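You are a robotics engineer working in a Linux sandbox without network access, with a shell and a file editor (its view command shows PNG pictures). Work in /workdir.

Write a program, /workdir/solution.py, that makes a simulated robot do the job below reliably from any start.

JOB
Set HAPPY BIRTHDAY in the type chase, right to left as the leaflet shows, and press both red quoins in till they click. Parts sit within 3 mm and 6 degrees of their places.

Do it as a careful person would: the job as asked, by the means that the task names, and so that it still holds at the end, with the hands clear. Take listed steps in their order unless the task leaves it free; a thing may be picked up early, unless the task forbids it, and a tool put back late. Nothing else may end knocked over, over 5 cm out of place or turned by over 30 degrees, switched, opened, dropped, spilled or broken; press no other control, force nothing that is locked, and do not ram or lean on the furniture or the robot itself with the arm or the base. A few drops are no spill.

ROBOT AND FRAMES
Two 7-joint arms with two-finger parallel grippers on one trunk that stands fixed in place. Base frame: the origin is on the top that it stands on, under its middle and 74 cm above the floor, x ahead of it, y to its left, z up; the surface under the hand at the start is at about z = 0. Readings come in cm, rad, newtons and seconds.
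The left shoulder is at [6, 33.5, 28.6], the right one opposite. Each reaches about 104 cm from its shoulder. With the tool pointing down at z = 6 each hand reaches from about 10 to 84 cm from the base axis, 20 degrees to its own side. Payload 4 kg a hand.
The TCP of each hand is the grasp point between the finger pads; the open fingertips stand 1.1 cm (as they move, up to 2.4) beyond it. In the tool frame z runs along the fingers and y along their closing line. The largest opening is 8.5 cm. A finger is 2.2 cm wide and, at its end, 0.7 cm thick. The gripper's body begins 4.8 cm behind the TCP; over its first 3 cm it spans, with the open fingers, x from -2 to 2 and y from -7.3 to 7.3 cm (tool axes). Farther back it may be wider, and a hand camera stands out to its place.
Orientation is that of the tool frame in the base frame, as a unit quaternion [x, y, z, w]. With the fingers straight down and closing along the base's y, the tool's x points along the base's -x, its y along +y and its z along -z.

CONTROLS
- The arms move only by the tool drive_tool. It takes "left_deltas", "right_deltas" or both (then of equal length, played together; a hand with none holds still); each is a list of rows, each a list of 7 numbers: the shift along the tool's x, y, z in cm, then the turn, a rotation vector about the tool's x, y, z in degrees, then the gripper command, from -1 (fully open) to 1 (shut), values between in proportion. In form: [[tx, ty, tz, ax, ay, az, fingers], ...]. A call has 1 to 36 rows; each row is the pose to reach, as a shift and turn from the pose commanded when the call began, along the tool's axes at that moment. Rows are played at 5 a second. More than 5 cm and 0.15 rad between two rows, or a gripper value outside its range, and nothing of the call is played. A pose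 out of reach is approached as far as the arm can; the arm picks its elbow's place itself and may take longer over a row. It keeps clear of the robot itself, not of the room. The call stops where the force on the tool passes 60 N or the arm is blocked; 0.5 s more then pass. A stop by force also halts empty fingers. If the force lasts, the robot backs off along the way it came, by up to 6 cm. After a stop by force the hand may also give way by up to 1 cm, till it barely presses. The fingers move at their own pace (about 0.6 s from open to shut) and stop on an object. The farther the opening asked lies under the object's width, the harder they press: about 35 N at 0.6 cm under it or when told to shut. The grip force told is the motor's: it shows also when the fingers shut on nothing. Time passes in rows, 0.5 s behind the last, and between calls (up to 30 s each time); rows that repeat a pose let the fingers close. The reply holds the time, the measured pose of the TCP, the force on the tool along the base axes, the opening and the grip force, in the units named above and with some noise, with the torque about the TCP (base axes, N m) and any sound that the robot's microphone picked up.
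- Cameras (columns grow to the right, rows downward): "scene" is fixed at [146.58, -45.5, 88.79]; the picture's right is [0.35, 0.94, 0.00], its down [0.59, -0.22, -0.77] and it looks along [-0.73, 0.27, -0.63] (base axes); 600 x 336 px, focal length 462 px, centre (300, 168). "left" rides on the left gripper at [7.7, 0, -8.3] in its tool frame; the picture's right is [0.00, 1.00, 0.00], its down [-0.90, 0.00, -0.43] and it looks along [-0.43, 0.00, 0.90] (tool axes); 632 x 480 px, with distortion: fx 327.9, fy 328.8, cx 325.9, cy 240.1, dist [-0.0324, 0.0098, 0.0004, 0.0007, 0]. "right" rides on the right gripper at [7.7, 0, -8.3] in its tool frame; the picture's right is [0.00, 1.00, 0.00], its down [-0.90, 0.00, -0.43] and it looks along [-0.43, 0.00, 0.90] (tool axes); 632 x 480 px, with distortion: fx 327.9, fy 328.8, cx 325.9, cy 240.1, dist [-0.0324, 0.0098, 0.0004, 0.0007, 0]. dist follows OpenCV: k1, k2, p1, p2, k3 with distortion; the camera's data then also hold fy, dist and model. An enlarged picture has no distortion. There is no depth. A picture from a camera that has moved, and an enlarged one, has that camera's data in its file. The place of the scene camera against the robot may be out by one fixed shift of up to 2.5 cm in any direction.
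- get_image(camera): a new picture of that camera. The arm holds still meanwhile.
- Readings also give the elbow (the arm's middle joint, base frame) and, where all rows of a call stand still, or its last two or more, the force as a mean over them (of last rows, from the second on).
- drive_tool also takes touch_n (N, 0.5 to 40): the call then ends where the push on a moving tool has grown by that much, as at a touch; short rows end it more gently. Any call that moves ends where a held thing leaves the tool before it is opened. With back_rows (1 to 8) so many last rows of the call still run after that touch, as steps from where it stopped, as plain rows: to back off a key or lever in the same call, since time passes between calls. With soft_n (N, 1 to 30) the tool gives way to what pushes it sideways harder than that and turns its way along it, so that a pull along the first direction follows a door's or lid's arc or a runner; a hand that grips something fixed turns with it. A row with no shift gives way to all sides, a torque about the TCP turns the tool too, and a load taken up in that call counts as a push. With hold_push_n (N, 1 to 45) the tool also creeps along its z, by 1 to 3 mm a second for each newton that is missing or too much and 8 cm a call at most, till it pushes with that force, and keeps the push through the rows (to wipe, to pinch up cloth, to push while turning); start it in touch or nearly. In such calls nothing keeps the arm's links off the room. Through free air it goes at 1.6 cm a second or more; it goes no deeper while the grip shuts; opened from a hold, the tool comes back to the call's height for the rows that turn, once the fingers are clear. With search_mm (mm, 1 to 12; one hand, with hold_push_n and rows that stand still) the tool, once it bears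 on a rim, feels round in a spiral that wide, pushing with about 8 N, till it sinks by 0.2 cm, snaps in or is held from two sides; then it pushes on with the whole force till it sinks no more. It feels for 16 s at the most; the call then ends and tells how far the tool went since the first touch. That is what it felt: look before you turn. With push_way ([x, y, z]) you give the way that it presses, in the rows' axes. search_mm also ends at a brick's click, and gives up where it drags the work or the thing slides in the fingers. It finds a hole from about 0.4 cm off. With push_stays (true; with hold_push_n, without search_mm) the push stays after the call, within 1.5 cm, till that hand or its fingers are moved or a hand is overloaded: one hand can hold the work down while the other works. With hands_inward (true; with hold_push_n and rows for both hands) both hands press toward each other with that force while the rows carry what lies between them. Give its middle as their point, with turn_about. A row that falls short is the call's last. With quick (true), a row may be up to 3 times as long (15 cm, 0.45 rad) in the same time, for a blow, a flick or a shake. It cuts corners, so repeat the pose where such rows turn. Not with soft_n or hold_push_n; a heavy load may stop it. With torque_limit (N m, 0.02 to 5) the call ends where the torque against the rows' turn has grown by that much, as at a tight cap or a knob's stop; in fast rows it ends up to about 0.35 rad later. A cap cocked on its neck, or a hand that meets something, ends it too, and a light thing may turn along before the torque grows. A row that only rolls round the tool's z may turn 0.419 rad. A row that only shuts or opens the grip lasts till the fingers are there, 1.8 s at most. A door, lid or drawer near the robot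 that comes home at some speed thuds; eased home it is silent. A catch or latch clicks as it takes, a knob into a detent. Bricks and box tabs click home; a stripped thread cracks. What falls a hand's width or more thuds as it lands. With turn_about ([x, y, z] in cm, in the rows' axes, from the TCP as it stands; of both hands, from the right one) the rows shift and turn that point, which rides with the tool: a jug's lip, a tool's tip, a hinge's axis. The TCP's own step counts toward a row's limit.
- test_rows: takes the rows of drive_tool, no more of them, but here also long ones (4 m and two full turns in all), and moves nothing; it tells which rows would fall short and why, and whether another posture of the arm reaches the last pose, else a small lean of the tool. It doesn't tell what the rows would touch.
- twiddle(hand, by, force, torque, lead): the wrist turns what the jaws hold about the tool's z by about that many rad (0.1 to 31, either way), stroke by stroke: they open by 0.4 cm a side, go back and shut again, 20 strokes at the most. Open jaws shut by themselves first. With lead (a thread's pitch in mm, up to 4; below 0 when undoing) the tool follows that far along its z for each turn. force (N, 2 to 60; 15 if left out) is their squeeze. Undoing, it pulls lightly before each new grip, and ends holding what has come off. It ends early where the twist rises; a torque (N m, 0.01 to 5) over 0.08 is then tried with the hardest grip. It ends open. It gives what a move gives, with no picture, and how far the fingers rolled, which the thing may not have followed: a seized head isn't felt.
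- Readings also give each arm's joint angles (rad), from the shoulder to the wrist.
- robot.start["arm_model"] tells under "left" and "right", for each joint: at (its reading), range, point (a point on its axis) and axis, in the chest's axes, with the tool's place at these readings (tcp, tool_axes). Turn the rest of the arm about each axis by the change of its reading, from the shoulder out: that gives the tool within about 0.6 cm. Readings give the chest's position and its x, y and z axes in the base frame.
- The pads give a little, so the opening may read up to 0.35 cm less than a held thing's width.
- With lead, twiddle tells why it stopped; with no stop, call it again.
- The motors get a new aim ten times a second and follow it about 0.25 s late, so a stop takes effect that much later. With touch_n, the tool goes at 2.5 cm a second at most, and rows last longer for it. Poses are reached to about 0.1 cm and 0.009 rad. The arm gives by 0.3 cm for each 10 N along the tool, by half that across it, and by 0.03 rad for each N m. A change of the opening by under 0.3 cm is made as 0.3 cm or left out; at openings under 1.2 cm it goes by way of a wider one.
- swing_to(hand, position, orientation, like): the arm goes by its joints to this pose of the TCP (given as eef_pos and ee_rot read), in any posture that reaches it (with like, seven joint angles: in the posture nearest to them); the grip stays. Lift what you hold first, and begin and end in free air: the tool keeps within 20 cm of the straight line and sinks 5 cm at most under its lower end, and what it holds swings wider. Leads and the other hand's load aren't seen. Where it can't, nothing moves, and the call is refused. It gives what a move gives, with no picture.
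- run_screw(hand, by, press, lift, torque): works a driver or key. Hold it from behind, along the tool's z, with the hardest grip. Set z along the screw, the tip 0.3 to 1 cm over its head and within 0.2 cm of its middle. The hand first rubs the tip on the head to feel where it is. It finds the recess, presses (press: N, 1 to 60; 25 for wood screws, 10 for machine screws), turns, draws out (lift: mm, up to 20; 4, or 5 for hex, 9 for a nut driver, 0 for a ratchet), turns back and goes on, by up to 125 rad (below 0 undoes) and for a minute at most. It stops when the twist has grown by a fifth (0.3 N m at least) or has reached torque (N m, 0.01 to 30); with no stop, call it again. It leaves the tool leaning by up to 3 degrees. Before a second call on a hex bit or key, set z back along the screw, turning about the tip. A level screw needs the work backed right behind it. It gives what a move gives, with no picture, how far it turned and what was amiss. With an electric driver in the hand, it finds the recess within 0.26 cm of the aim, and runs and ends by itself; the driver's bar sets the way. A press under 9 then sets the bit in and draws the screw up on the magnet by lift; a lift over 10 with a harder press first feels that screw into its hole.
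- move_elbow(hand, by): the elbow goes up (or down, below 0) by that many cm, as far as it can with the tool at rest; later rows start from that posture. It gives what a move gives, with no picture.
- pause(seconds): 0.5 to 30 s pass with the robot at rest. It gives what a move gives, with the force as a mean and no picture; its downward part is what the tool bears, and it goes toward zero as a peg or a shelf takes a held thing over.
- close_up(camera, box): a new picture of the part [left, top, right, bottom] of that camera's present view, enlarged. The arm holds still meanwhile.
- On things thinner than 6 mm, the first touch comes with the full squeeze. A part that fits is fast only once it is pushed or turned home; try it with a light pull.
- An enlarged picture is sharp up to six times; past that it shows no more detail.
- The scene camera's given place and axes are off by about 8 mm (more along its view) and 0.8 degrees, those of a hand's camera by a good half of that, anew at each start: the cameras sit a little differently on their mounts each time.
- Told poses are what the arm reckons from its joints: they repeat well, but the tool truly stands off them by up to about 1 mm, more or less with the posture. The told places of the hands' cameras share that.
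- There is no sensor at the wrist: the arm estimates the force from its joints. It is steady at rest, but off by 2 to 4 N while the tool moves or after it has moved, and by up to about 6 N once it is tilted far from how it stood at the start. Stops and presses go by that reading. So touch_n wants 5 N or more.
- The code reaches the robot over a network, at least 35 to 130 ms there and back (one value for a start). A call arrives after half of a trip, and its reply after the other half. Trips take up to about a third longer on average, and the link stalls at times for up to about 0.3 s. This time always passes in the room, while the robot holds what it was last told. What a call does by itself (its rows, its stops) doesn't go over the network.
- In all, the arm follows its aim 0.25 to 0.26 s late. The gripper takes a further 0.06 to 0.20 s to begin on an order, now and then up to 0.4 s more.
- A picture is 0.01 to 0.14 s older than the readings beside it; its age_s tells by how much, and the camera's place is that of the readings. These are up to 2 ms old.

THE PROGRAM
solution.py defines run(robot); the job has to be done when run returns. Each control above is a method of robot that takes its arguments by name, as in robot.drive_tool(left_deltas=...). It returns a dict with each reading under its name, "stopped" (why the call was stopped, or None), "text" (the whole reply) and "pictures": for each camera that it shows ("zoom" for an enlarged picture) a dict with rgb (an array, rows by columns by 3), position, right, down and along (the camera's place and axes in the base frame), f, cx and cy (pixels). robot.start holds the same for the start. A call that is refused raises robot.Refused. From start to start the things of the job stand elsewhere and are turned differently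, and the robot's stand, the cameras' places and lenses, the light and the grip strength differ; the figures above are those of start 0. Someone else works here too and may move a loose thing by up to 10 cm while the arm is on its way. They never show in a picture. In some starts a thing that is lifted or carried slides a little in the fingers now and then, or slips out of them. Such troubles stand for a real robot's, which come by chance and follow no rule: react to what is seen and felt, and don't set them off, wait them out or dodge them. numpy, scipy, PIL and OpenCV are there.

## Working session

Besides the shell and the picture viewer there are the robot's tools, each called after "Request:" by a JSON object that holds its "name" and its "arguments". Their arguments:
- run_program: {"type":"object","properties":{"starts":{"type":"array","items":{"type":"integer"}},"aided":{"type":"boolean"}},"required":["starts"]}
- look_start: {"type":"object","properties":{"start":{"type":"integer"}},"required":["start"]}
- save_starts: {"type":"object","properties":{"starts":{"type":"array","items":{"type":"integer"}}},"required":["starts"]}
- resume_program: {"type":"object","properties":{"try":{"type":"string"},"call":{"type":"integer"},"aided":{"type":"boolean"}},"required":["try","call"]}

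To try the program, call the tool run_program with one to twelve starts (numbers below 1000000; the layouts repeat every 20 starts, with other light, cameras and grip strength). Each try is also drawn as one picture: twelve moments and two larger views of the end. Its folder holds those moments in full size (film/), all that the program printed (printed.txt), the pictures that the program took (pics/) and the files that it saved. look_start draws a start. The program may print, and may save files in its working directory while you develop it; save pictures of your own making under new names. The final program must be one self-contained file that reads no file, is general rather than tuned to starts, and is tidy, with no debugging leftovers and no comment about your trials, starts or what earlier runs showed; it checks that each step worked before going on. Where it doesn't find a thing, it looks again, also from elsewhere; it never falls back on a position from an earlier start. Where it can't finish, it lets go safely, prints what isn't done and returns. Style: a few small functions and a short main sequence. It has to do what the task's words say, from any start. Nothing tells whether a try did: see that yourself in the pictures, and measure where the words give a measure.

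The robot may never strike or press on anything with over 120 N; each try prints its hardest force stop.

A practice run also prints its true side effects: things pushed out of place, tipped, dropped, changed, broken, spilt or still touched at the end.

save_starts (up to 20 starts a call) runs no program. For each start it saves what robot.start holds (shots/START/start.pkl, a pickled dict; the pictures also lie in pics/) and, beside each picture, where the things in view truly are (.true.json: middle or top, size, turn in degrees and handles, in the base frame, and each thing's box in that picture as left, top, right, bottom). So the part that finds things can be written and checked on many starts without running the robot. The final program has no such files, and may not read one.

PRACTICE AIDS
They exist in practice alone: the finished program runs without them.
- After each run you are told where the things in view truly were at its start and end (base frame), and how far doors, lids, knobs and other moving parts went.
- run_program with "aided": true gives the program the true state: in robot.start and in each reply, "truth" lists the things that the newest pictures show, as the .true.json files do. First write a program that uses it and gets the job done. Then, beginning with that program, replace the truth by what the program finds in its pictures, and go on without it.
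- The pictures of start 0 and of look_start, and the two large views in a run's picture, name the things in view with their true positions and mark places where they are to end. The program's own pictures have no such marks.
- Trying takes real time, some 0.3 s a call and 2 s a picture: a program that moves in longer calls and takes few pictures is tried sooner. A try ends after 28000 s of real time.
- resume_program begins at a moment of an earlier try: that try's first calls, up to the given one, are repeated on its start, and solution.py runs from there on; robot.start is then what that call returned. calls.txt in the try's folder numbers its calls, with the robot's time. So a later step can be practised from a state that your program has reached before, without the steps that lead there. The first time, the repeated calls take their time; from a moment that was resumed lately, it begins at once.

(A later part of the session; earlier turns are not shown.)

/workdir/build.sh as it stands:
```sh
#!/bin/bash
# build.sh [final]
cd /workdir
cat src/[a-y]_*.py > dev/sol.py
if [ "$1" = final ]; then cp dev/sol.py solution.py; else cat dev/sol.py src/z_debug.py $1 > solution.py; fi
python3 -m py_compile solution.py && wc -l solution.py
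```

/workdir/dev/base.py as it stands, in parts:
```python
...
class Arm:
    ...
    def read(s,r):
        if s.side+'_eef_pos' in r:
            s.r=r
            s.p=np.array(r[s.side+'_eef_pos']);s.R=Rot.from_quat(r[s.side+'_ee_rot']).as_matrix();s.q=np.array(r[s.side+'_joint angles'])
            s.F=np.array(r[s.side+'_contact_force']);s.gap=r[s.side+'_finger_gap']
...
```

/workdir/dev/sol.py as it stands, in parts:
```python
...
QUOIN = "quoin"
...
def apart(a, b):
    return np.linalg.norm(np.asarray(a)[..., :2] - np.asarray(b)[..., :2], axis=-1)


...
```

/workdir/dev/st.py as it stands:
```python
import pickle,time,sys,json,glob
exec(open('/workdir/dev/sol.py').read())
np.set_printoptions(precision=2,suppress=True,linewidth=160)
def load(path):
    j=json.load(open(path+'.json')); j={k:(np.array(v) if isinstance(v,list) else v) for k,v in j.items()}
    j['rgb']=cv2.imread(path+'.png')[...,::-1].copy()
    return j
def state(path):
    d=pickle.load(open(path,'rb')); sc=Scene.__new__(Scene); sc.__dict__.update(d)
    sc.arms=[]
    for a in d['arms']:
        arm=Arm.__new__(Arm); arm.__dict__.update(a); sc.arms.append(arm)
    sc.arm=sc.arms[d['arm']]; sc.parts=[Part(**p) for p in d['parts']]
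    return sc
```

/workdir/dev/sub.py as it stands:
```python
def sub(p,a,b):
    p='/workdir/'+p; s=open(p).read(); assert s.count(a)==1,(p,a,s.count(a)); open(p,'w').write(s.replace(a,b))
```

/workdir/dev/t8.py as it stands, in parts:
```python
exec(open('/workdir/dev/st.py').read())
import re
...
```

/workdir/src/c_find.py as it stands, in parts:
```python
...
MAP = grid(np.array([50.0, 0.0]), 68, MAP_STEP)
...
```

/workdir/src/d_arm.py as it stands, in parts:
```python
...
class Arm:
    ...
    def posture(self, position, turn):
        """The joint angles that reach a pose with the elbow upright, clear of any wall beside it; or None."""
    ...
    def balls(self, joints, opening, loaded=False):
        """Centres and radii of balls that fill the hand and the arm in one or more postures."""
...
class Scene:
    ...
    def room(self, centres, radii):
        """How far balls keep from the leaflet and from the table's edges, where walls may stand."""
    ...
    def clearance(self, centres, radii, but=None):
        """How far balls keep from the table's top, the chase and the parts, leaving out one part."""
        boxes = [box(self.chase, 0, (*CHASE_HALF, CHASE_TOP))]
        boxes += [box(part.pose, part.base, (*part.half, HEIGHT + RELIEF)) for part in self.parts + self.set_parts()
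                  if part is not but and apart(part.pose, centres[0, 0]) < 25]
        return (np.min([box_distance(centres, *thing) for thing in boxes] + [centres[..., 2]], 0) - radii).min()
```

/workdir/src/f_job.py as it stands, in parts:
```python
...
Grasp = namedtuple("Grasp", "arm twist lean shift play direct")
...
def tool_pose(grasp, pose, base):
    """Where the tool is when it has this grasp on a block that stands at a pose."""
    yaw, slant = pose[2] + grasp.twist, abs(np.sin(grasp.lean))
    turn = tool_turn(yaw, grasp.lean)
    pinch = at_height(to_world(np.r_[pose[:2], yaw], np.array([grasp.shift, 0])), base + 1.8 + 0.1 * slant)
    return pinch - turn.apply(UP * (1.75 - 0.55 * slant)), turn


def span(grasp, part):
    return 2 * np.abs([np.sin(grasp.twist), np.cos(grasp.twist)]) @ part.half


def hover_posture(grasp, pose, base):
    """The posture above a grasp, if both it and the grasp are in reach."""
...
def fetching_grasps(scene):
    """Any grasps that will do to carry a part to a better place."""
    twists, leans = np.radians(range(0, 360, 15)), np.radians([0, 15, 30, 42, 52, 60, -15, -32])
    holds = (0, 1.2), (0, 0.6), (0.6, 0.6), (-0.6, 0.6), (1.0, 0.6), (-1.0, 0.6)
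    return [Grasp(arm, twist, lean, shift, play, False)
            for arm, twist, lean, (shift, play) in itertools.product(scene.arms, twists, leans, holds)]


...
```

Request:
{"name": "run_program", "arguments": {"starts": [104,102,111,119], "aided": true}}

```text
start 104: the program ran to its end; ended at 515 s after 406 calls; force stops 0; side effects: none; picture: runs/024_start104/film.png
truly, at the start (base frame, cm): wooden letter h block middle [43.9, -16.0, 1.2], turned 46.0 degrees; wooden letter a block middle [39.7, -28.2, 1.2], turned 143.0 degrees; wooden letter p block middle [18.7, -14.4, 1.2], turned -128.0 degrees; wooden letter p block middle [34.1, 28.5, 1.2], turned -134.0 degrees; wooden letter y block middle [17.5, -9.7, 1.2], turned -136.0 degrees; wooden letter b block middle [34.6, -29.3, 1.2], turned 78.0 degrees; wooden letter r block middle [8.6, -11.5, 1.2], turned -4.0 degrees; wooden letter t block middle [34.7, 11.3, 1.2], turned -41.0 degrees; wooden letter h block middle [20.7, -36.7, 1.2], turned -129.0 degrees; wooden letter d block middle [16.1, 16.3, 1.2], turned 143.0 degrees; wooden letter a block middle [11.0, 5.3, 1.2], turned -7.0 degrees; wooden letter y block middle [22.6, 12.2, 1.2], turned 27.0 degrees; red quoin middle [14.0, -16.2, 1.0], turned -109.0 degrees; red quoin middle [14.3, -28.9, 1.0], turned -109.0 degrees; type leaflet middle [59.7, -4.1, 13.3], turned -91.0 degrees; wooden letter n block middle [22.8, 18.7, 1.2], turned -91.0 degrees
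truly, at the end (base frame, cm): 
 [ 23.62 -14.96   9.16]
[ 190  273.7   190]   TRUTH []
[ 231  354.6   242] TROUBLE the part slipped out of the fingers (on purpose) [30.08 -3.55  9.1 ]
[ 233  356.2   243]   TRUTH []
[ 253  383.5   264] TROUBLE no way was found to take the part [17.01 -2.99  8.37]
[ 261  390.7   270] TROUBLE no way was found to take the part [23.83 -9.99 16.97]
[ 267  395.3   276] TROUBLE no way was found to take the part [23.79 -9.97 16.96]
[ 273  399.9   281] TROUBLE no way was found to take the part [ 23.8  -10.01  17.01]
[ 279  404.6   287] TROUBLE no way was found to take the part [23.76 -9.95 16.98]
[ 285  409.3   293] TROUBLE no way was found to take the part [23.8  -9.96 16.95]
[ 291  413.8   298] TROUBLE no way was found to take the part [23.83 -9.92 16.95]
[ 297  418.5   304] TROUBLE no way was found to take the part [23.86 -9.98 16.98]
[ 303  423.1   310] TROUBLE no way was found to take the part [23.78 -9.95 16.95]
[ 309  427.7   317] TROUBLE no way was found to take the part [23.79 -9.96 16.96]
[ 315  432.4   323] TROUBLE no way was found to take the part [23.75 -9.94 16.98]
[ 321  437.1   329] TROUBLE no way was found to take the part [ 23.83 -10.03  17.  ]
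[ 327  441.7   335] TROUBLE no way was found to take the part [23.81 -9.99 16.96]
[ 333  446.3   341] TROUBLE no way was found to take the part [23.77 -9.97 16.95]
[ 339  450.9   347] TROUBLE no way was found to take the part [23.82 -9.94 16.92]
[ 345  455.5   352] TROUBLE no way was found to take the part [ 23.77 -10.03  16.95]
[ 351  460.2   358] TROUBLE no way was found to take the part [23.83 -9.99 16.97]
[ 357  464.7   363] TROUBLE no way was found to take the part [23.72 -9.95 16.96]
[ 363  469.4   369] TROUBLE no way was found to take the part [23.78 -9.92 16.95]
[ 369  474.0   375] TROUBLE no way was found to take the part [23.8  -9.96 16.94]
[ 375  478.6   380] TROUBLE no way was found to take the part [23.76 -9.98 16.97]
[ 381  483.2   386] TROUBLE no way was found to take the part [ 23.76 -10.04  16.99]
[ 387  487.8   392] TROUBLE no way was found to take the part [23.81 -9.98 16.96]
[ 393  492.3   397] TROUBLE no way was found to take the part [23.71 -9.9  16.93]
[ 399  496.9   403] TROUBLE no way was found to take the part [23.76 -9.98 17.  ]
[ 405  501.5   408] TROUBLE the quoin couldn't be set: no way was found to take the part [23.74 -9.96 16.99]
Not done (the quoin couldn't be set: no way was found to take the part). Still to set: quoin B I R T H D A Y quoin
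[ 406  515.0   413] END [5, 0]

start 102: the program ran to its end; ended at 1435 s after 1002 calls; force stops 0; side effects: none; picture: runs/024_start102/film.png
truly, at the start (base frame, cm): wooden letter h block middle [58.9, 6.0, 1.2], turned 38.0 degrees; wooden letter a block middle [63.6, 6.5, 1.2], turned -143.0 degrees; wooden letter p block middle [16.6, -13.5, 1.2], turned -157.0 degrees; wooden letter p block middle [63.8, -14.0, 1.2], turned -152.0 degrees; wooden letter y block middle [87.9, 4.0, 1.2], turned 8.0 degrees; wooden letter b block middle [94.2, 1.0, 1.2], turned 67.0 degrees; wooden letter i block middle [48.3, 1.2, 1.2], turned 85.0 degrees; wooden letter r block middle [57.6, -26.4, 1.2], turned 46.0 degrees; wooden letter t block middle [45.6, -19.3, 1.2], turned 44.0 degrees; wooden letter h block middle [40.8, -7.9, 1.2], turned 177.0 degrees; wooden letter d block middle [31.9, -10.9, 1.2], turned -106.0 degrees; wooden letter a block middle [45.9, -24.3, 1.2], turned 155.0 degrees; wooden letter y block middle [25.1, 0.0, 1.2], turned 147.0 degrees; red quoin middle [80.7, -4.7, 1.0], turned -165.0 degrees; red quoin middle [77.1, -14.4, 1.0], turned 148.0 degrees; type leaflet middle [62.2, 23.8, 13.3], turned -13.0 degrees
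truly, at the end (base frame, cm): wooden letter h block middle [59.7, -3.2, 2.0], turned 0.0 degrees; wooden letter a block middle [57.8, -3.2, 2.0], turned 0.0 degrees; wooden letter p block middle [55.9, -3.2, 2.0], turned 0.0 degrees; wooden letter p block middle [54.3, -3.2, 2.0], turned 0.0 degrees; wooden letter y block middle [50.0, -8.8, 2.0], turned 0.0 degrees; wooden letter b block middle [62.2, -8.8, 2.0], turned 0.0 degrees; wooden letter i block middle [60.8, -8.8, 2.0], turned 180.0 degrees; wooden letter r block middle [59.4, -8.8, 2.0], turned 0.0 degrees; wooden letter t block middle [57.7, -8.8, 2.0], turned 0.0 degrees; wooden letter h block middle [55.9, -8.8, 2.0], turned 0.0 degrees; wooden letter d block middle [54.0, -8.8, 2.0], turned 0.0 degrees; wooden letter a block middle [52.1, -8.8, 2.0], turned 0.0 degrees; wooden letter y block middle [52.4, -3.2, 2.0], turned 0.0 degrees; red quoin middle [47.9, -8.8, 1.8], turned 0.0 degrees; red quoin middle [50.4, -3.2, 1.8], turned 180.0 degrees; type leaflet middle [62.4, 24.4, 13.3], turned -14.0 degrees
[  46   73.2    44] TROUBLE the part slipped out of the fingers [43.09 -6.98  8.42]
[  48   74.8    45]   TRUTH [('h block', [42.5, -6.0, 1.2], -165.0, 0)]
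[  94  131.5    87] TROUBLE the part slipped out of the fingers (on purpose) [50.98 -3.81  9.16]
[  96  133.0    88]   TRUTH [('a block', [53.4, -4.9, 3.0], -34.0, 90)]
[ 253  349.9   243] TROUBLE the part slipped out of the fingers (on purpose) [52.07 -7.49  9.09]
[ 255  351.4   244]   TRUTH [('p block', [54.3, -3.2, 2.0], 0.0, 0), ('a block', [54.6, -18.1, 1.2], -34.0, 90), ('y block', [52.4, -3.2, 2.0], 0.0, 0), ('red quoin', [35.4, -14.6, 1.2], -100.0, 90)]
[ 309  433.5   303] TROUBLE the part couldn't be gripped and lifted [ 62.35 -20.84   3.53]
[ 343  492.4   345] TROUBLE the part slipped out of the fingers [34.95 -5.36  7.33]
[ 345  494.0   346]   TRUTH [('a block', [54.6, -18.1, 1.2], -34.0, 90), ('red quoin', [31.2, -5.4, 1.0], -76.0, 0)]
[ 493  703.0   516] TROUBLE the part slipped out of the fingers (on purpose) [47.92 -4.21  9.06]
[ 495  704.6   517]   TRUTH [('i block', [47.2, -4.3, 2.3], -105.0, 90), ('a block', [54.6, -18.1, 1.2], -34.0, 90), ('y block', [52.4, -3.2, 2.0], 0.0, 0), ('red quoin', [50.4, -3.2, 1.8], 180.0, 0)]
[ 640  940.0   690] TROUBLE the part slipped out of the fingers (on purpose) [57.85 -2.8   9.1 ]
[ 642  941.5   691]   TRUTH [('h block', [59.7, -3.2, 2.0], 0.0, 0), ('a block', [57.8, -3.2, 2.0], 0.0, 0), ('p block', [55.9, -3.2, 2.0], 0.0, 0), ('p block', [54.3, -3.2, 2.0], 0.0, 0)]
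[ 682  987.4   724] TROUBLE the part slipped out of the fingers (on purpose) [ 57.17 -11.07   9.09]
[ 684  989.0   725]   TRUTH [('i block', [60.8, -8.8, 2.0], -180.0, 0), ('r block', [59.0, -8.8, 2.0], -1.0, 0), ('t block', [60.5, -14.6, 0.9], -5.0, 90)]
[ 792 1156.6   855] TROUBLE the part slipped out of the fingers (on purpose) [44.56 -1.71  9.07]
[ 794 1158.1   856]   TRUTH [('h block', [48.2, -6.0, 3.0], -6.0, 0)]
[ 909 1310.6   971] TROUBLE the part slipped out of the fingers (on purpose) [50.7  -3.77  9.16]
[ 911 1312.1   972]   TRUTH [('p block', [54.3, -3.2, 2.0], 0.0, 0), ('y block', [52.4, -3.2, 2.0], 0.0, 0), ('red quoin', [50.4, -3.2, 1.8], 180.0, 0)]
[ 951 1363.5  1013] TROUBLE the part slipped out of the fingers (on purpose) [50.87 -5.69  9.09]
[ 953 1365.0  1014]   TRUTH [('p block', [54.3, -3.2, 2.0], 0.0, 0), ('y block', [50.0, -8.8, 2.0], 0.0, 0), ('d block', [54.0, -8.8, 2.0], 0.0, 0), ('a block', [52.1, -8.8, 2.0], 0.0, 0), ('y block',
[1002 1435.2  1064] END [6, 9]

start 111: the program ran to its end; ended at 1337 s after 829 calls; force stops 0; side effects: none; picture: runs/024_start111/film.png
truly, at the start (base frame, cm): wooden letter h block middle [20.9, -11.5, 1.2], turned 158.0 degrees; wooden letter a block middle [42.2, -29.6, 1.2], turned -171.0 degrees; wooden letter p block middle [22.0, 12.9, 1.2], turned -76.0 degrees; wooden letter p block middle [39.2, 21.8, 1.2], turned -158.0 degrees; wooden letter y block middle [15.8, -24.0, 1.2], turned -87.0 degrees; wooden letter b block middle [31.1, -42.8, 1.2], turned 153.0 degrees; wooden letter i block middle [35.6, 29.0, 1.2], turned -104.0 degrees; wooden letter r block middle [32.0, -21.1, 1.2], turned 74.0 degrees; wooden letter t block middle [28.2, 13.7, 1.2], turned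 19.0 degrees; wooden letter h block middle [13.9, -5.2, 1.2], turned 133.0 degrees; wooden letter d block middle [18.9, -1.4, 1.2], turned 130.0 degrees; wooden letter a block middle [12.0, 5.4, 1.2], turned -141.0 degrees; wooden letter y block middle [25.3, 34.6, 1.2], turned 91.0 degrees; red quoin middle [36.5, -24.1, 1.0], turned 128.0 degrees; red quoin middle [17.5, -30.3, 1.0], turned 9.0 degrees; type leaflet middle [56.7, 0.9, 13.3], turned -78.0 degrees
truly, at the end (base frame, cm): wooden letter h block middle [26.2, -5.9, 2.0], turned -90.0 degrees; wooden letter a block middle [26.2, -2.0, 2.0], turned -90.0 degrees; wooden letter p block middle [31.8, -5.9, 2.0], turned -90.0 degrees; wooden letter p block middle [31.8, -4.3, 2.0], turned -90.0 degrees; wooden letter y block middle [26.2, 0.0, 2.0], turned -90.0 degrees; wooden letter b block middle [26.2, -12.2, 2.0], turned -90.0 degrees; wooden letter i block middle [26.2, -10.9, 2.0], turned -90.0 degrees; wooden letter r block middle [26.2, -9.5, 2.0], turned -90.0 degrees; wooden letter t block middle [26.2, -7.7, 2.0], turned -90.0 degrees; wooden letter h block middle [31.8, -9.7, 2.0], turned -90.0 degrees; wooden letter d block middle [26.2, -4.0, 2.0], turned -90.0 degrees; wooden letter a block middle [31.8, -7.8, 2.0], turned -90.0 degrees; wooden letter y block middle [31.8, -2.4, 2.0], turned -90.0 degrees; red quoin middle [26.2, 2.1, 1.8], turned -90.0 degrees; red quoin middle [31.8, -0.4, 1.8], turned 90.0 degrees
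[ 193  321.8   213] TROUBLE the part slipped out of the fingers (on purpose) [27.77  0.28  9.08]
[ 195  323.4   214]   TRUTH [('y block', [31.8, -2.4, 2.0], -90.0, 0), ('red quoin', [26.2, -0.3, 2.3], -75.0, 44)]
[ 274  442.4   303] TROUBLE the part slipped out of the fingers (on purpose) [ 25.58 -12.28   9.06]
[ 276  443.9   304]   TRUTH [('h block', [20.9, -11.5, 1.2], 158.0, 0), ('b block', [26.1, -10.2, 2.2], -1.0, 90), ('red quoin', [14.6, 11.8, 1.2], -112.0, 90)]
[ 407  658.0   462] TROUBLE the part slipped out of the fingers (on purpose) [26.03  1.56  9.07]
[ 409  659.5   463]   TRUTH [('t block', [33.5, 8.5, 1.2], 37.0, 90), ('red quoin', [14.6, 11.8, 1.2], -112.0, 90)]
[ 565  925.4   654] TROUBLE the part slipped out of the fingers (on purpose) [19.99 -8.89  9.11]
[ 567  927.0   655]   TRUTH [('h block', [17.7, -8.6, 0.9], -2.0, 90)]
[ 701 1156.7   813] TROUBLE the part slipped out of the fingers (on purpose) [26.55  0.73  9.12]
[ 703 1158.2   814]   TRUTH [('a block', [26.2, -2.0, 2.0], -89.0, 0), ('y block', [26.1, 0.5, 2.4], -88.0, 32), ('d block', [26.2, -4.0, 2.0], -90.0, 0)]
[ 761 1235.0   872] TROUBLE the part slipped out of the fingers (on purpose) [26.03  2.6   9.08]
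[ 763 1236.6   873]   TRUTH [('a block', [26.2, -2.0, 2.0], -90.0, 0), ('y block', [26.2, 0.0, 2.0], -90.0, 0), ('red quoin', [26.2, 2.1, 2.0], -90.0, 0)]
[ 829 1337.2   946] END [6, 9]

start 119: the program ran to its end; ended at 2156 s after 1361 calls; force stops 0; side effects: none; picture: runs/024_start119/film.png
truly, at the start (base frame, cm): wooden letter h block middle [56.3, -3.1, 1.2], turned 24.0 degrees; wooden letter a block middle [43.2, -3.2, 1.2], turned 160.0 degrees; wooden letter p block middle [79.4, 4.3, 1.2], turned -88.0 degrees; wooden letter p block middle [66.6, -10.3, 1.2], turned -57.0 degrees; wooden letter y block middle [49.6, 21.6, 1.2], turned 97.0 degrees; wooden letter b block middle [40.3, 7.2, 1.2], turned 64.0 degrees; wooden letter i block middle [61.5, -3.6, 1.2], turned -169.0 degrees; wooden letter r block middle [33.0, -6.5, 1.2], turned -125.0 degrees; wooden letter t block middle [73.5, 4.4, 1.2], turned 52.0 degrees; wooden letter h block middle [27.7, -2.4, 1.2], turned 135.0 degrees; wooden letter d block middle [73.5, 18.0, 1.2], turned -68.0 degrees; wooden letter a block middle [66.0, 26.5, 1.2], turned 39.0 degrees; wooden letter y block middle [78.3, -7.7, 1.2], turned 88.0 degrees; red quoin middle [38.9, 2.0, 1.0], turned -154.0 degrees; red quoin middle [42.0, 16.0, 1.0], turned 34.0 degrees; type leaflet middle [58.8, -24.7, 13.3], turned 180.0 degrees
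truly, at the end (base frame, cm): wooden letter h block middle [54.1, 8.8, 2.0], turned 180.0 degrees; wooden letter a block middle [52.2, 3.2, 2.0], turned -180.0 degrees; wooden letter p block middle [55.7, 3.2, 2.0], turned -180.0 degrees; wooden letter p block middle [54.1, 3.2, 2.0], turned -180.0 degrees; wooden letter y block middle [59.9, 8.8, 2.0], turned 180.0 degrees; wooden letter b block middle [47.8, 8.8, 2.0], turned -180.0 degrees; wooden letter i block middle [49.1, 8.8, 2.0], turned 0.0 degrees; wooden letter r block middle [50.5, 8.8, 2.0], turned -180.0 degrees; wooden letter t block middle [52.3, 8.8, 2.0], turned 180.0 degrees; wooden letter h block middle [50.3, 3.2, 2.0], turned -180.0 degrees; wooden letter d block middle [55.9, 8.8, 2.0], turned 180.0 degrees; wooden letter a block middle [57.9, 8.8, 2.0], turned 180.0 degrees; wooden letter y block middle [57.6, 3.2, 2.0], turned -180.0 degrees; red quoin middle [59.6, 3.2, 1.8], turned 0.0 degrees; red quoin middle [62.1, 8.8, 1.8], turned -180.0 degrees; type leaflet middle [62.3, -25.8, 13.3], turned -177.0 degrees
pose) [50.8   3.41  9.08]
[ 208  290.9   203]   TRUTH [('h block', [54.6, 17.1, 1.2], 180.0, 90), ('a block', [52.2, 3.2, 2.0], -180.0, 0), ('p block', [44.2, 3.0, 2.6], 43.0, 90), ('p block', [54.1, 3.2, 2.0], 180.0, 0), ('h 
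[ 299  439.0   307] TROUBLE the part slipped out of the fingers [60.54  9.54  9.14]
[ 301  440.6   309]   TRUTH [('h block', [54.6, 17.1, 1.2], 180.0, 90), ('y block', [62.7, 9.7, 2.8], -142.0, 90)]
[ 374  545.2   392] TROUBLE the part slipped out of the fingers (on purpose) [49.84  6.11  9.09]
[ 376  546.8   394]   TRUTH [('h block', [54.6, 17.1, 1.2], 180.0, 90), ('a block', [52.2, 3.2, 2.0], -180.0, 0), ('y block', [62.3, 19.7, 1.0], -67.0, 90), ('h block', [50.3, 3.2, 2.0], -180.0, 0), (
[ 463  670.2   491] TROUBLE the part slipped out of the fingers (on purpose) [42.38  9.74  9.12]
[ 465  671.7   492]   TRUTH [('h block', [54.6, 17.1, 1.2], 180.0, 90), ('y block', [62.3, 19.7, 1.0], -67.0, 90), ('b block', [40.3, 7.2, 1.2], 64.0, 0), ('red quoin', [58.7, 10.4, 2.8], -1.0, 180)]
[ 684 1006.4   731] TROUBLE the part slipped out of the fingers (on purpose) [55.32  7.97  9.07]
[ 686 1007.9   732]   TRUTH [('h block', [54.6, 17.1, 1.2], 180.0, 90), ('p block', [55.7, 3.2, 2.0], -180.0, 0), ('p block', [54.1, 3.2, 2.0], -180.0, 0), ('y block', [62.3, 19.7, 1.0], -67.0, 90), (
[ 735 1067.7   780] TROUBLE the part slipped out of the fingers [65.88 16.93 25.67]
[ 737 1069.3   781]   TRUTH [('h block', [54.6, 17.1, 1.2], 180.0, 90), ('y block', [62.3, 19.7, 1.0], -67.0, 90), ('red quoin', [58.7, 10.4, 2.8], -1.0, 180)]
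[ 788 1153.1   840] TROUBLE the part slipped out of the fingers [60.46 17.5   8.4 ]
[ 790 1154.7   841]   TRUTH [('h block', [54.6, 17.1, 1.2], 180.0, 90), ('y block', [62.3, 19.7, 1.0], -67.0, 90), ('red quoin', [58.7, 10.4, 2.8], -1.0, 180)]
[ 833 1213.3   887] TROUBLE the part slipped out of the fingers (on purpose) [58.52  6.43  9.08]
[ 835 1214.9   888]   TRUTH [('h block', [54.6, 17.1, 1.2], 180.0, 90), ('p block', [55.7, 3.2, 2.0], -180.0, 0), ('y block', [62.3, 19.7, 1.0], -67.0, 90), ('y block', [57.6, 3.2, 2.0], -180.0, 0), (
[ 945 1432.4  1030] TROUBLE the part slipped out of the fingers [62.84 15.99 22.18]
[ 947 1434.0  1031]   TRUTH [('a block', [78.4, 2.7, 1.2], 145.0, 180)]
[1237 1911.8  1378] TROUBLE the part slipped out of the fingers (on purpose) [62.43  9.77  9.11]
[1239 1913.3  1379]   TRUTH [('y block', [59.9, 8.8, 2.0], 180.0, 0), ('a block', [57.9, 8.8, 2.0], 180.0, 0)]
[1361 2155.5  1543] END [6, 9]
```

```bash
cd /workdir; dev/lg 024_start104 | awk '$2>225 && $2<270' | cut -c1-260 | head -70
```

```text
[ 231  354.6   242] DROP quoin at [-4.55  2.05]
[ 231  354.6   242] TROUBLE the part slipped out of the fingers (on purpose) [30.08 -3.55  9.1 ]
[ 233  356.2   243]   TRUTH []
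[ 233  356.2   243] > aim_camera  [30.08 -3.55  9.1 ] 26
[ 236  360.0   246] < measure_chase True [29.   -9.97] 270.08 
[ 236  360.0   246]   verify P[ 31.84 -10.87 -89.16]b0.8m0.08 [ 0.04 -0.03  0.01]
[ 236  360.0   246]   verify P[ 31.82  -9.21 -89.14]b0.8m0.10 [ 0.03 -0.12  0.01]
[ 236  360.0   246]   verify Y[ 31.78  -7.12 -90.05]b0.8m0.10 [-0.01  0.29 -0.  ]
[ 236  360.0   246] < look_down None None[ 32.98 -27.14  32.28]b0.0m1.00[2.53 2.24] None[ 29.01 -11.4   53.13]b1.8m1.00[2.53 2.77] TRUE []
[ 236  360.0   246] > aim_camera  [ 28.92 -10.07   4.71] 26
[ 238  362.0   248] < measure_chase True [29.   -9.96] 270.05 
[ 238  362.0   248]   verify H[ 31.82 -14.66 -90.21]b0.8m0.09 [ 0.02  0.03 -0.  ]
[ 238  362.0   248]   verify A[ 31.83 -12.71 -89.78]b0.8m0.09 [ 0.03 -0.03  0.  ]
[ 238  362.0   248]   verify P[ 31.83 -10.85 -88.7 ]b0.8m0.08 [ 0.03 -0.02  0.02]
[ 238  362.0   248]   verify P[ 31.84  -9.19 -89.11]b0.8m0.11 [ 0.04 -0.12  0.01]
[ 238  362.0   248]   verify Y[ 31.77  -7.09 -90.21]b0.8m0.08 [-0.03  0.3  -0.  ]
[ 238  362.0   248] < look_down None[ 29.03 -11.26  51.34]b1.8m1.00 None[ 32.98 -27.14  32.28]b0.0m1.00[2.53 2.24] None[ 29.03 -11.26  51.34]b1.8m1.00[2.31 2.71] TRUE [('p block', [31.8, -9.1, 2.0], -90.0, 0), ('p block'
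[ 238  362.0   248] > seek 
[ 238  362.0   248] > aim_camera  [ 29.03 -11.26   0.9 ] 26
[ 240  363.7   250] < measure_chase True [28.99 -9.97] 270.07 
[ 240  363.7   250]   verify H[ 31.81 -14.69 -89.94]b0.8m0.10 [ 0.02  0.02 -0.  ]
[ 240  363.7   250]   verify A[ 31.81 -12.73 -90.6 ]b0.8m0.09 [ 0.02 -0.04 -0.01]
[ 240  363.7   250]   verify P[ 31.81 -10.87 -88.79]b0.8m0.10 [ 0.02 -0.02  0.02]
[ 240  363.7   250]   verify P[ 31.82  -9.19 -89.24]b0.8m0.13 [ 0.03 -0.1   0.01]
[ 240  363.7   250]   verify Y[ 31.75  -7.12 -90.07]b0.8m0.09 [-0.03  0.29 -0.  ]
[ 240  363.7   250] < look_down None[ 29.01 -11.24  51.34]b1.8m1.00 None[ 32.98 -27.14  32.28]b0.0m1.00[2.53 2.24] None[ 29.01 -11.24  51.34]b1.8m1.00[2.29 2.71] TRUE [('p block', [31.8, -9.1, 2.0], -90.0, 0), ('p block'
[ 240  363.7   250] > pick_up_stray  None[ 29.01 -11.24  51.34]b1.8m1.00
[ 242  367.8   253] < hover_over (G(left tw180 ln0 sh0.00 pl1.2 fetch) None[ 29.01 -11.24  51.34]b2.15m1.00) 
[ 242  367.8   253] > take  G(left tw180 ln0 sh0.00 pl1.2 fetch) None[ 29.01 -11.24  51.34]b2.15m1.00
[ 248  375.7   257] > put_down 
[ 253  383.5   263] > bring  quoin
[ 253  383.5   264] TROUBLE no way was found to take the part [17.01 -2.99  8.37]
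[ 254  384.6   264] > aim_camera  [17.01 -2.99  8.37] 26
[ 258  387.9   267] < look_down None[16.87 -2.99 51.34]b0.0m1.00 None[ 32.98 -27.14  32.28]b0.0m1.00[2.53 2.24] None[16.87 -2.99 51.34]b0.0m1.00[2.21 2.56] TRUE []
[ 258  387.9   267] > aim_camera  [28.99 -9.97  4.71] 26
[ 261  390.7   270] < measure_chase True [28.97 -9.98] 270.07 
[ 261  390.7   270]   verify H[ 31.79 -14.69 -90.  ]b0.8m0.10 [ 0.02  0.03 -0.  ]
[ 261  390.7   270]   verify A[ 31.81 -12.75 -90.37]b0.8m0.09 [ 0.04 -0.05 -0.01]
[ 261  390.7   270]   verify P[ 31.82 -10.87 -88.21]b0.8m0.10 [ 0.04 -0.02  0.03]
[ 261  390.7   270]   verify P[ 31.82  -9.21 -89.83]b0.8m0.15 [ 0.05 -0.11  0.  ]
[ 261  390.7   270]   verify Y[ 31.74  -7.12 -89.98]b0.8m0.08 [-0.03  0.3  -0.  ]
[ 261  390.7   270] < look_down None None[ 32.98 -27.14  32.28]b0.0m1.00[2.53 2.24] None[16.67 -2.95 50.71]b0.0m1.00[2.21 3.15] TRUE [('p block', [31.8, -9.1, 2.0], -90.0, 0), ('p block', [31.8, -10.9, 2.0], -89.0, 0), (
[ 261  390.7   270] > bring  quoin
[ 261  390.7   270] TROUBLE no way was found to take the part [23.83 -9.99 16.97]
[ 261  390.7   270] > aim_camera  [23.83 -9.99 16.97] 26
[ 264  393.1   273] < measure_chase True [28.98 -9.98] 270.08 
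[ 264  393.1   273]   verify A[ 31.83 -12.74 -89.85]b0.8m0.06 [ 0.05 -0.04  0.  ]
[ 264  393.1   273]   verify P[ 31.84 -10.88 -87.27]b0.8m0.06 [ 0.06 -0.02  0.05]
[ 264  393.1   273]   verify P[ 31.84  -9.22 -90.33]b0.8m0.09 [ 0.06 -0.12 -0.01]
[ 264  393.1   273]   verify Y[ 31.77  -7.12 -90.06]b0.8m0.07 [-0.01  0.3  -0.  ]
[ 264  393.1   273] < look_down None None[ 32.98 -27.14  32.28]b0.0m1.00[2.53 2.24] None[16.81 -2.92 51.34]b0.0m1.00[2.16 2.91] TRUE []
[ 264  393.1   273] > aim_camera  [28.97 -9.98  4.71] 26
[ 267  395.3   275] < measure_chase True [28.99 -9.97] 270.05 
[ 267  395.3   275]   verify H[ 31.81 -14.69 -90.21]b0.8m0.09 [ 0.02  0.02 -0.  ]
[ 267  395.3   275]   verify A[ 31.82 -12.75 -90.53]b0.8m0.09 [ 0.04 -0.05 -0.01]
[ 267  395.3   275]   verify P[ 31.83 -10.87 -88.45]b0.8m0.11 [ 0.04 -0.02  0.03]
[ 267  395.3   275]   verify P[ 31.83  -9.21 -90.33]b0.8m0.13 [ 0.05 -0.12 -0.01]
[ 267  395.3   275]   verify Y[ 31.76  -7.11 -90.21]b0.8m0.07 [-0.03  0.3  -0.  ]
[ 267  395.3   275] < look_down None None[ 32.98 -27.14  32.28]b0.0m1.00[2.53 2.24] None[16.68 -2.95 52.13]b0.0m1.00[2.22 3.16] TRUE [('p block', [31.8, -9.1, 2.0], -90.0, 0), ('p block', [31.8, -10.9, 2.0], -89.0, 0), (
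[ 267  395.3   275] > bring  quoin
[ 267  395.3   276] TROUBLE no way was found to take the part [23.79 -9.97 16.96]
[ 267  395.3   276] > aim_camera  [23.79 -9.97 16.96] 26
```

View /workdir/runs/024_start104/film.png

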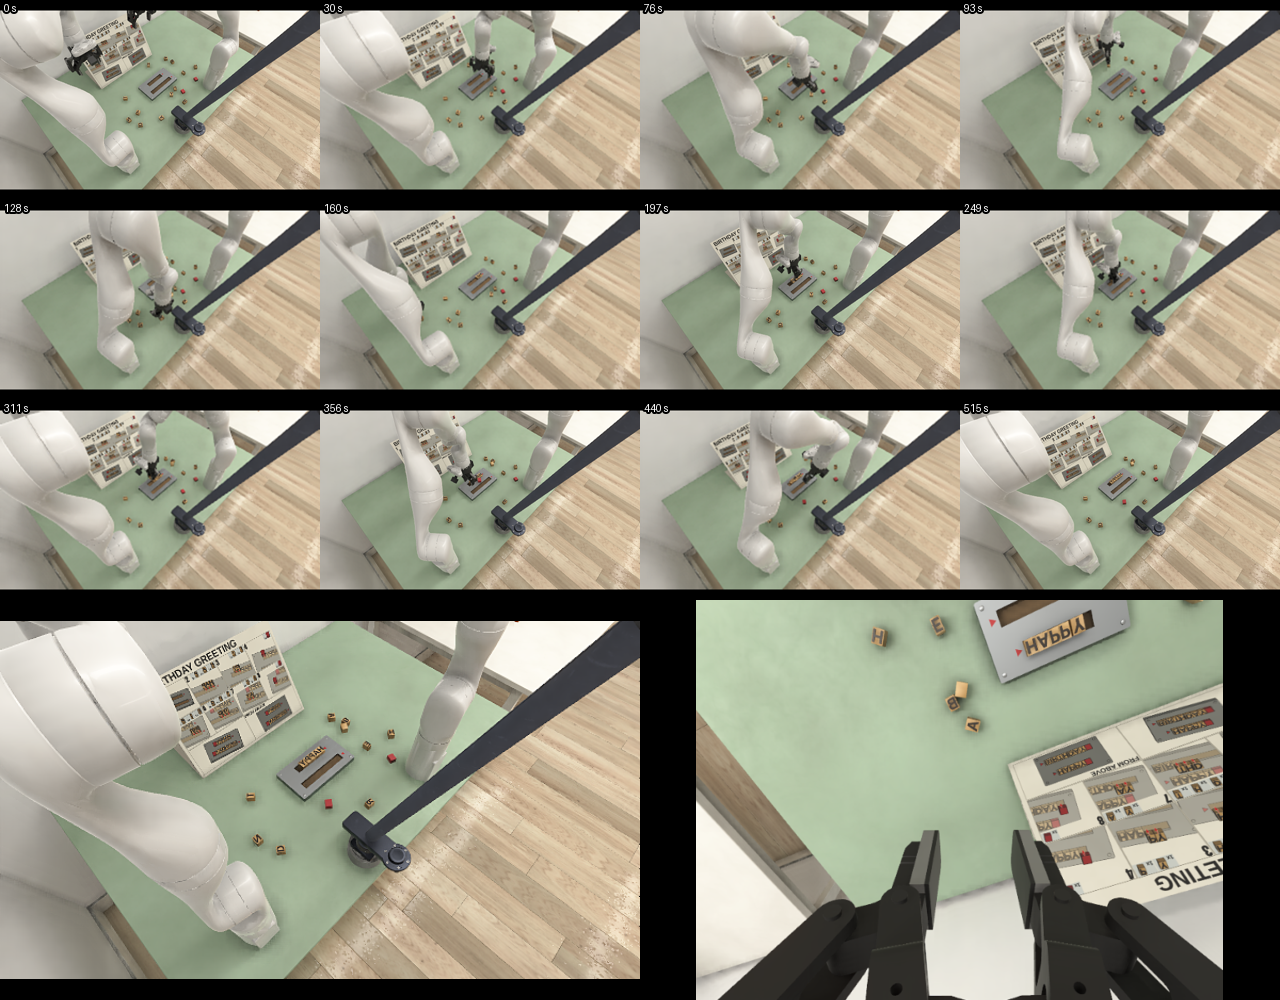

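```bash
cd /workdir && dev/lg 024_start104 all | grep -n "REFUSED" | head; cat > dev/t10.py <<'EOF'
exec(open('/workdir/dev/st.py').read())
sc=state('runs/024_start104/state253.pkl')
print(MAP[sc.table].min(0),MAP[sc.table].max(0),[a.shoulder for a in sc.arms], sc.arms[0].limits)
for p in sc.parts: print(p.name,p.pose,round(p.misfit,2))
q=[p for p in sc.parts if p.name==QUOIN][0]
for g in fetching_grasps(sc):
    if g.shift or g.play<1: continue
    j=hover_posture(g,q.pose,0)
    if j is None: continue
    jl=g.arm.posture(*tool_pose(g,q.pose,0)); b=g.arm.balls(jl,span(g,q)+g.play)
    print(g.arm.side,round(np.degrees(g.twist)),round(np.degrees(g.lean)),j,round(sc.clearance(*b,but=q),2),round(sc.room(*b),2))
EOF
python3 dev/t10.py
```

```text
[ -7.5 -68. ] [78.  54.5] [array([  6.  , -32.99,  28.6 ]), array([ 6.  , 33.01, 28.6 ])] [[-2.95  2.95]
 [-2.1   2.1 ]
 [-2.95  2.95]
 [ 0.35  2.43]
 [-2.95  2.95]
 [-1.94  1.94]
 [-2.95  2.95]]
R [  8.56 -11.48  -0.07] 0.03
D [16.13 16.25  2.49] 0.06
T [34.76 11.35  5.56] 0.03
N [22.8  18.73  4.7 ] 0.04
I [16.16 27.34  2.81] 0.04
A [ 39.75 -28.19   2.51] 0.03
B [ 34.69 -29.27   1.35] 0.04
E [ 23.1  -27.24   4.75] 0.06
quoin [ 14.3  -28.92   1.25] 0.0
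H [ 20.76 -36.63   4.03] 0.04
None [ 32.98 -27.14   0.56] 1.0
None [17.   -3.   -5.39] 1.0
```

```bash
cd /workdir && cat >> dev/t10.py <<'EOF'
arm=sc.arms[0]; L=arm.limits.copy(); arm.limits=np.array([[-9,9]]*7)
for lean in (0,15,30,42,52,60,-15,-32,-45):
  for tw in range(0,360,15):
    g=Grasp(arm,np.radians(tw),np.radians(lean),0,1.2,False)
    j=arm.posture(*tool_pose(g,q.pose,0))
    if j is not None and j[3]<2.55: print(lean,tw,j,np.where((j<L[:,0])|(j>L[:,1]))[0])
EOF
python3 dev/t10.py | tail -n +20; python3 -c "
import pickle,glob
d=pickle.load(open(glob.glob('/workdir/shots/*/start.pkl')[0],'rb')); print(d['arm_model']['right']['range'])"
```

```text
15 75 [ 1.43  1.08  0.   -3.14 -0.28 -0.99 -1.87] [3]
15 90 [ 1.53  0.97  0.   -3.14 -0.32 -0.92 -1.66] [3]
15 105 [ 1.6   0.78  0.   -3.14 -0.37 -0.79 -1.39] [3]
15 120 [ 1.56  0.47  0.   -3.14 -0.48 -0.58 -0.94] [3]
15 135 [ 0.4   0.17  0.   -3.14  0.04 -0.43  0.02] [3]
15 150 [-0.65  0.49  0.   -3.14  0.47 -0.59  0.97] [3]
15 165 [-0.68  0.79  0.   -3.14  0.37 -0.8   1.41] [3]
15 180 [-0.61  0.97  0.   -3.14  0.32 -0.92  1.67] [3]
15 195 [-0.51  1.09  0.   -3.14  0.28 -0.99  1.87] [3]
30 165 [-1.64  1.43  0.   -3.14  0.3  -0.99  2.52] [3]
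30 270 [-0.05  0.68  0.    2.55 -0.33  0.44 -3.08] [3 6]
30 285 [ 0.12  0.68  0.    2.52 -0.21  0.47 -3.12] [3 6]
30 300 [ 0.29  0.68  0.    2.5  -0.1   0.49 -3.13] [3 6]
30 315 [0.46 0.68 0.   2.49 0.   0.49 3.14] [3 6]
30 330 [0.63 0.68 0.   2.5  0.1  0.49 3.13] [3 6]
30 345 [0.79 0.68 0.   2.52 0.21 0.47 3.12] [3 6]
42 0 [1.02 0.82 0.   2.38 0.25 0.67 3.12] [6]
42 15 [1.21 0.83 0.   2.43 0.34 0.63 3.09] [6]
42 30 [1.41 0.84 0.   2.49 0.45 0.57 3.03] [3 6]
42 240 [-0.49  0.83  0.    2.48 -0.45  0.57 -3.03] [3 6]
42 255 [-0.29  0.83  0.    2.43 -0.34  0.63 -3.09] [6]
42 270 [-0.1   0.82  0.    2.38 -0.24  0.68 -3.12] [6]
42 285 [ 0.09  0.82  0.    2.35 -0.16  0.71 -3.14] [6]
42 300 [ 0.28  0.82  0.    2.33 -0.08  0.73 -3.14] [6]
42 315 [ 0.46  0.82  0.    2.32  0.    0.74 -3.14] [6]
42 330 [0.64 0.82 0.   2.33 0.08 0.73 3.14] [6]
42 345 [0.83 0.82 0.   2.35 0.16 0.71 3.14] [6]
52 0 [1.04 0.95 0.   2.24 0.21 0.86 3.13] [6]
52 15 [1.25 0.95 0.   2.29 0.29 0.81 3.11] [6]
52 30 [1.46 0.96 0.   2.35 0.36 0.75 3.07] [6]
52 45 [1.68 0.98 0.   2.42 0.45 0.67 3.  ] [6]
52 210 [-1.    1.    0.    2.49 -0.53  0.59 -2.92] [3]
52 225 [-0.76  0.97  0.    2.42 -0.44  0.68 -3.01] [6]
52 240 [-0.54  0.96  0.    2.35 -0.36  0.75 -3.07] [6]
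52 255 [-0.33  0.95  0.    2.29 -0.28  0.81 -3.11] [6]
52 270 [-0.12  0.95  0.    2.24 -0.21  0.86 -3.13] [6]
52 285 [ 0.07  0.95  0.    2.21 -0.14  0.9  -3.14] [6]
52 300 [ 0.27  0.95  0.    2.19 -0.07  0.92  3.14] [6]
52 315 [ 0.46  0.95  0.    2.18  0.    0.92 -3.14] [6]
52 330 [ 0.65  0.95  0.    2.19  0.07  0.92 -3.14] [6]
52 345 [0.85 0.95 0.   2.21 0.14 0.89 3.14] [6]
60 0 [1.06 1.05 0.   2.14 0.19 1.   3.13] [6]
60 15 [1.27 1.06 0.   2.19 0.26 0.95 3.11] [6]
60 30 [1.48 1.06 0.   2.24 0.32 0.89 3.08] [6]
60 45 [1.71 1.08 0.   2.31 0.38 0.81 3.03] [6]
60 180 [-1.6   1.18  0.    2.52 -0.52  0.54 -2.84] [3]
60 195 [-1.3   1.13  0.    2.45 -0.49  0.64 -2.91] [3]
60 210 [-1.04  1.1   0.    2.38 -0.44  0.73 -2.98] [6]
60 225 [-0.79  1.08  0.    2.31 -0.38  0.82 -3.04] [6]
60 240 [-0.56  1.06  0.    2.24 -0.32  0.89 -3.08] [6]
60 255 [-0.35  1.06  0.    2.18 -0.26  0.95 -3.11] [6]
60 270 [-0.14  1.05  0.    2.14 -0.19  1.   -3.13] [6]
60 285 [ 0.06  1.05  0.    2.1  -0.13  1.04 -3.14] [6]
60 300 [ 0.26  1.05  0.    2.08 -0.06  1.06  3.14] [6]
60 315 [ 0.46  1.05  0.    2.07  0.    1.07 -3.14] [6]
60 330 [ 0.66  1.05  0.    2.08  0.07  1.06 -3.14] [6]
60 345 [0.86 1.05 0.   2.1  0.13 1.04 3.14] [6]
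-15 0 [-0.61  0.97  0.   -3.14  0.32 -0.92 -1.47] [3]
-15 15 [-0.51  1.09  0.   -3.14  0.28 -0.99 -1.27] [3]
-15 255 [ 1.43  1.08  0.   -3.14 -0.28 -0.99  1.28] [3]
-15 270 [ 1.53  0.97  0.   -3.14 -0.32 -0.92  1.48] [3]
-15 285 [ 1.6   0.78  0.   -3.14 -0.37 -0.79  1.75] [3]
-15 300 [ 1.56  0.47  0.   -3.14 -0.48 -0.58  2.2 ] [3]
-15 315 [ 0.4   0.17  0.   -3.14  0.04 -0.43 -3.12] [3 6]
-15 330 [-0.65  0.49  0.   -3.14  0.47 -0.59 -2.17] [3]
-15 345 [-0.68  0.79  0.   -3.14  0.37 -0.8  -1.74] [3]
-32 90 [-0.06  0.7   0.    2.52 -0.31  0.48  0.05] [3]
-32 105 [ 0.12  0.7   0.    2.49 -0.2   0.51  0.02] [3]
-32 120 [ 0.29  0.7   0.    2.47 -0.09  0.53  0.01] [3]
-32 135 [ 0.46  0.7   0.    2.46  0.    0.54 -0.  ] [3]
-32 150 [ 0.63  0.7   0.    2.47  0.1   0.53 -0.01] [3]
-32 165 [ 0.8   0.7   0.    2.49  0.2   0.51 -0.02] [3]
-32 180 [ 0.98  0.7   0.    2.52  0.31  0.48 -0.05] [3]
-32 345 [-1.69  1.5   0.   -3.14  0.29 -1.01 -0.56] [3]
-45 45 [-0.73  0.89  0.    2.51 -0.53  0.55  0.18] [3]
-45 60 [-0.51  0.87  0.    2.44 -0.41  0.62  0.1 ] [3]
-45 75 [-0.3   0.86  0.    2.38 -0.32  0.68  0.05] []
-45 90 [-0.11  0.86  0.    2.34 -0.23  0.73  0.02] []
-45 105 [ 0.08  0.86  0.    2.3  -0.15  0.77  0.  ] []
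-45 120 [ 0.27  0.86  0.    2.28 -0.07  0.79 -0.  ] []
-45 135 [0.46 0.86 0.   2.28 0.   0.79 0.  ] []
-45 150 [0.65 0.86 0.   2.28 0.08 0.79 0.  ] []
-45 165 [ 0.83  0.86  0.    2.3   0.15  0.77 -0.  ] []
-45 180 [ 1.03  0.86  0.    2.34  0.23  0.73 -0.02] []
-45 195 [ 1.22  0.86  0.    2.39  0.32  0.68 -0.05] []
-45 210 [ 1.43  0.87  0.    2.45  0.42  0.62 -0.1 ] [3]
-45 225 [ 1.65  0.89  0.    2.51  0.53  0.55 -0.19] [3]
[[-3.05433, 3.05433], [-2.19911, 2.19911], [-3.05433, 3.05433], [0.03491, 2.53073], [-3.05433, 3.05433], [-2.04204, 2.04204], [-3.05433, 3.05433]]
```

```bash
cd /workdir && python3 - <<'EOF'
exec(open('dev/sub.py').read())
sub('src/f_job.py','[0, 15, 30, 42, 52, 60, -15, -32]','[0, 15, 30, 42, 52, 60, -15, -32, -40, -47]')
EOF
./build.sh dev/drop.py; ls shots; cat > dev/cover.py <<'EOF'
exec(open('/workdir/dev/st.py').read())
sc=state('runs/024_start104/state253.pkl')
G=[g for g in fetching_grasps(sc) if g.shift==0 and g.play>1 and round(np.degrees(g.twist))%30==0]
for x in range(104,-6,-4):
    row=''
    for y in range(60,-1,-3):
        n=sum(hover_posture(g,np.array([x,y,0.1]),0) is not None for g in G if apart([x,y],g.arm.shoulder)<20 or apart([x,y],g.arm.shoulder)>80 or g.lean==0)
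        row+=f'{min(n,99):3d}' if n else '  .'
    print(f'{x:4d}',row)
print('    ',''.join(f'{y:3d}' for y in range(60,-1,-3)))
EOF
python3 dev/cover.py
```

```text
1352 solution.py
0
1
10
11
12
13
14
15
16
17
18
19
2
3
4
5
6
7
8
9
 104   .  .  .  .  1  1  1  1  1  1  1  1  1  .  .  .  .  .  .  .  .
 100   1  2  2  4  3  3  3  3  5  5  5  5  5  4  4  4  3  2  1  1  .
  96   6  7  8  9  9  8  9  9 10 12 12 11 10 10 10 10  9  6  6  6  6
  92  10 11 13 16 16 15 16 16 17 18 19 18 20 17 16 16 15 13 17 17 18
  88  19 20 21 21 20 18 18 17 22 26 25 25 26 26 25 29 27 25 29 27 25
  84  26 26 26 28  .  .  .  .  .  .  .  .  .  .  1 36 38 38 41 39 42
  80   .  .  .  .  .  .  .  .  .  .  .  .  .  .  1 14 17 20 22 25 49
  76   .  .  .  . 11 11 11 11 11 11 11 11 12 12 13 18 19 25 29  .  .
  72  12 12 12 11 11 11 11 11 11 11 11 12 12 12 13 29 11 11 11  .  .
  68  12 12 12 11 11 11 11 11 11 11 11 12 12 12 14 11 11 11 11 11 22
  64  12 12 12 12 11 11 11 11 11 11 11 12 12 12 11 11 11 22 22 22 22
  60  11 12 12 12 11 11 11 11 11 11 11 12 12 12 11 11 22 22 22 22 22
  56  11 11 12 12 12 11 11 11 11 11 11 12 12 12 11 22 22 22 22 22 22
  52  11 11 12 12 12 11 11 11 11 11 11 12 12 11 11 22 22 22 22 22 23
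  48  11 11 11 12 12 11 11 11 11 11 11 12 12 11 11 23 23 22 22 23 23
  44  11 11 11 11 12 12 11 11 11 11 11 12 12 11 11 23 23 23 23 23 23
  40  11 11 11 11 12 12 11 11 11 11 12 12 11 11 11 23 23 24 24 24 22
  36  11 11 11 11 11 12 12 11 11 11 12 12 11 11 11 22 23 24 24 23 23
  32  11 11 11 11 11 12 12  .  .  .  .  . 11 11 11 22 23 23 22 23 23
  28  12 12 11 11  .  .  .  .  .  .  .  .  .  .  . 23 22 22 22 22 22
  24  11 12 12  .  .  .  . 20 18 18 18 19  .  .  . 11 22 22 22 22 22
  20  11 11  .  .  . 18 17 16 15 15 16 17 17 18  . 11 11 22 22 22 23
  16  11  .  .  . 17 16 14 13 11  9 10 13 15 16 16 12 12 12 23 23 23
  12  12  .  . 16 14 12 11  8  5  4  5  8 11 14 14 29 12 12 23 23 23
   8  11  .  . 11 11  9  7  3  .  .  .  3  5  8 11 24 11 11 22 22 22
   4  11  .  . 11 10  8  5  2  .  .  .  2  4  6  8 20 11 11 22 22 22
   0   .  .  .  6  5  4  2  1  .  .  .  1  3  5  7 19 11 11 11 11  .
  -4   .  .  .  .  5  3  2  1  .  .  .  .  1  2  3  .  .  .  .  .  .
      60 57 54 51 48 45 42 39 36 33 30 27 24 21 18 15 12  9  6  3  0
```

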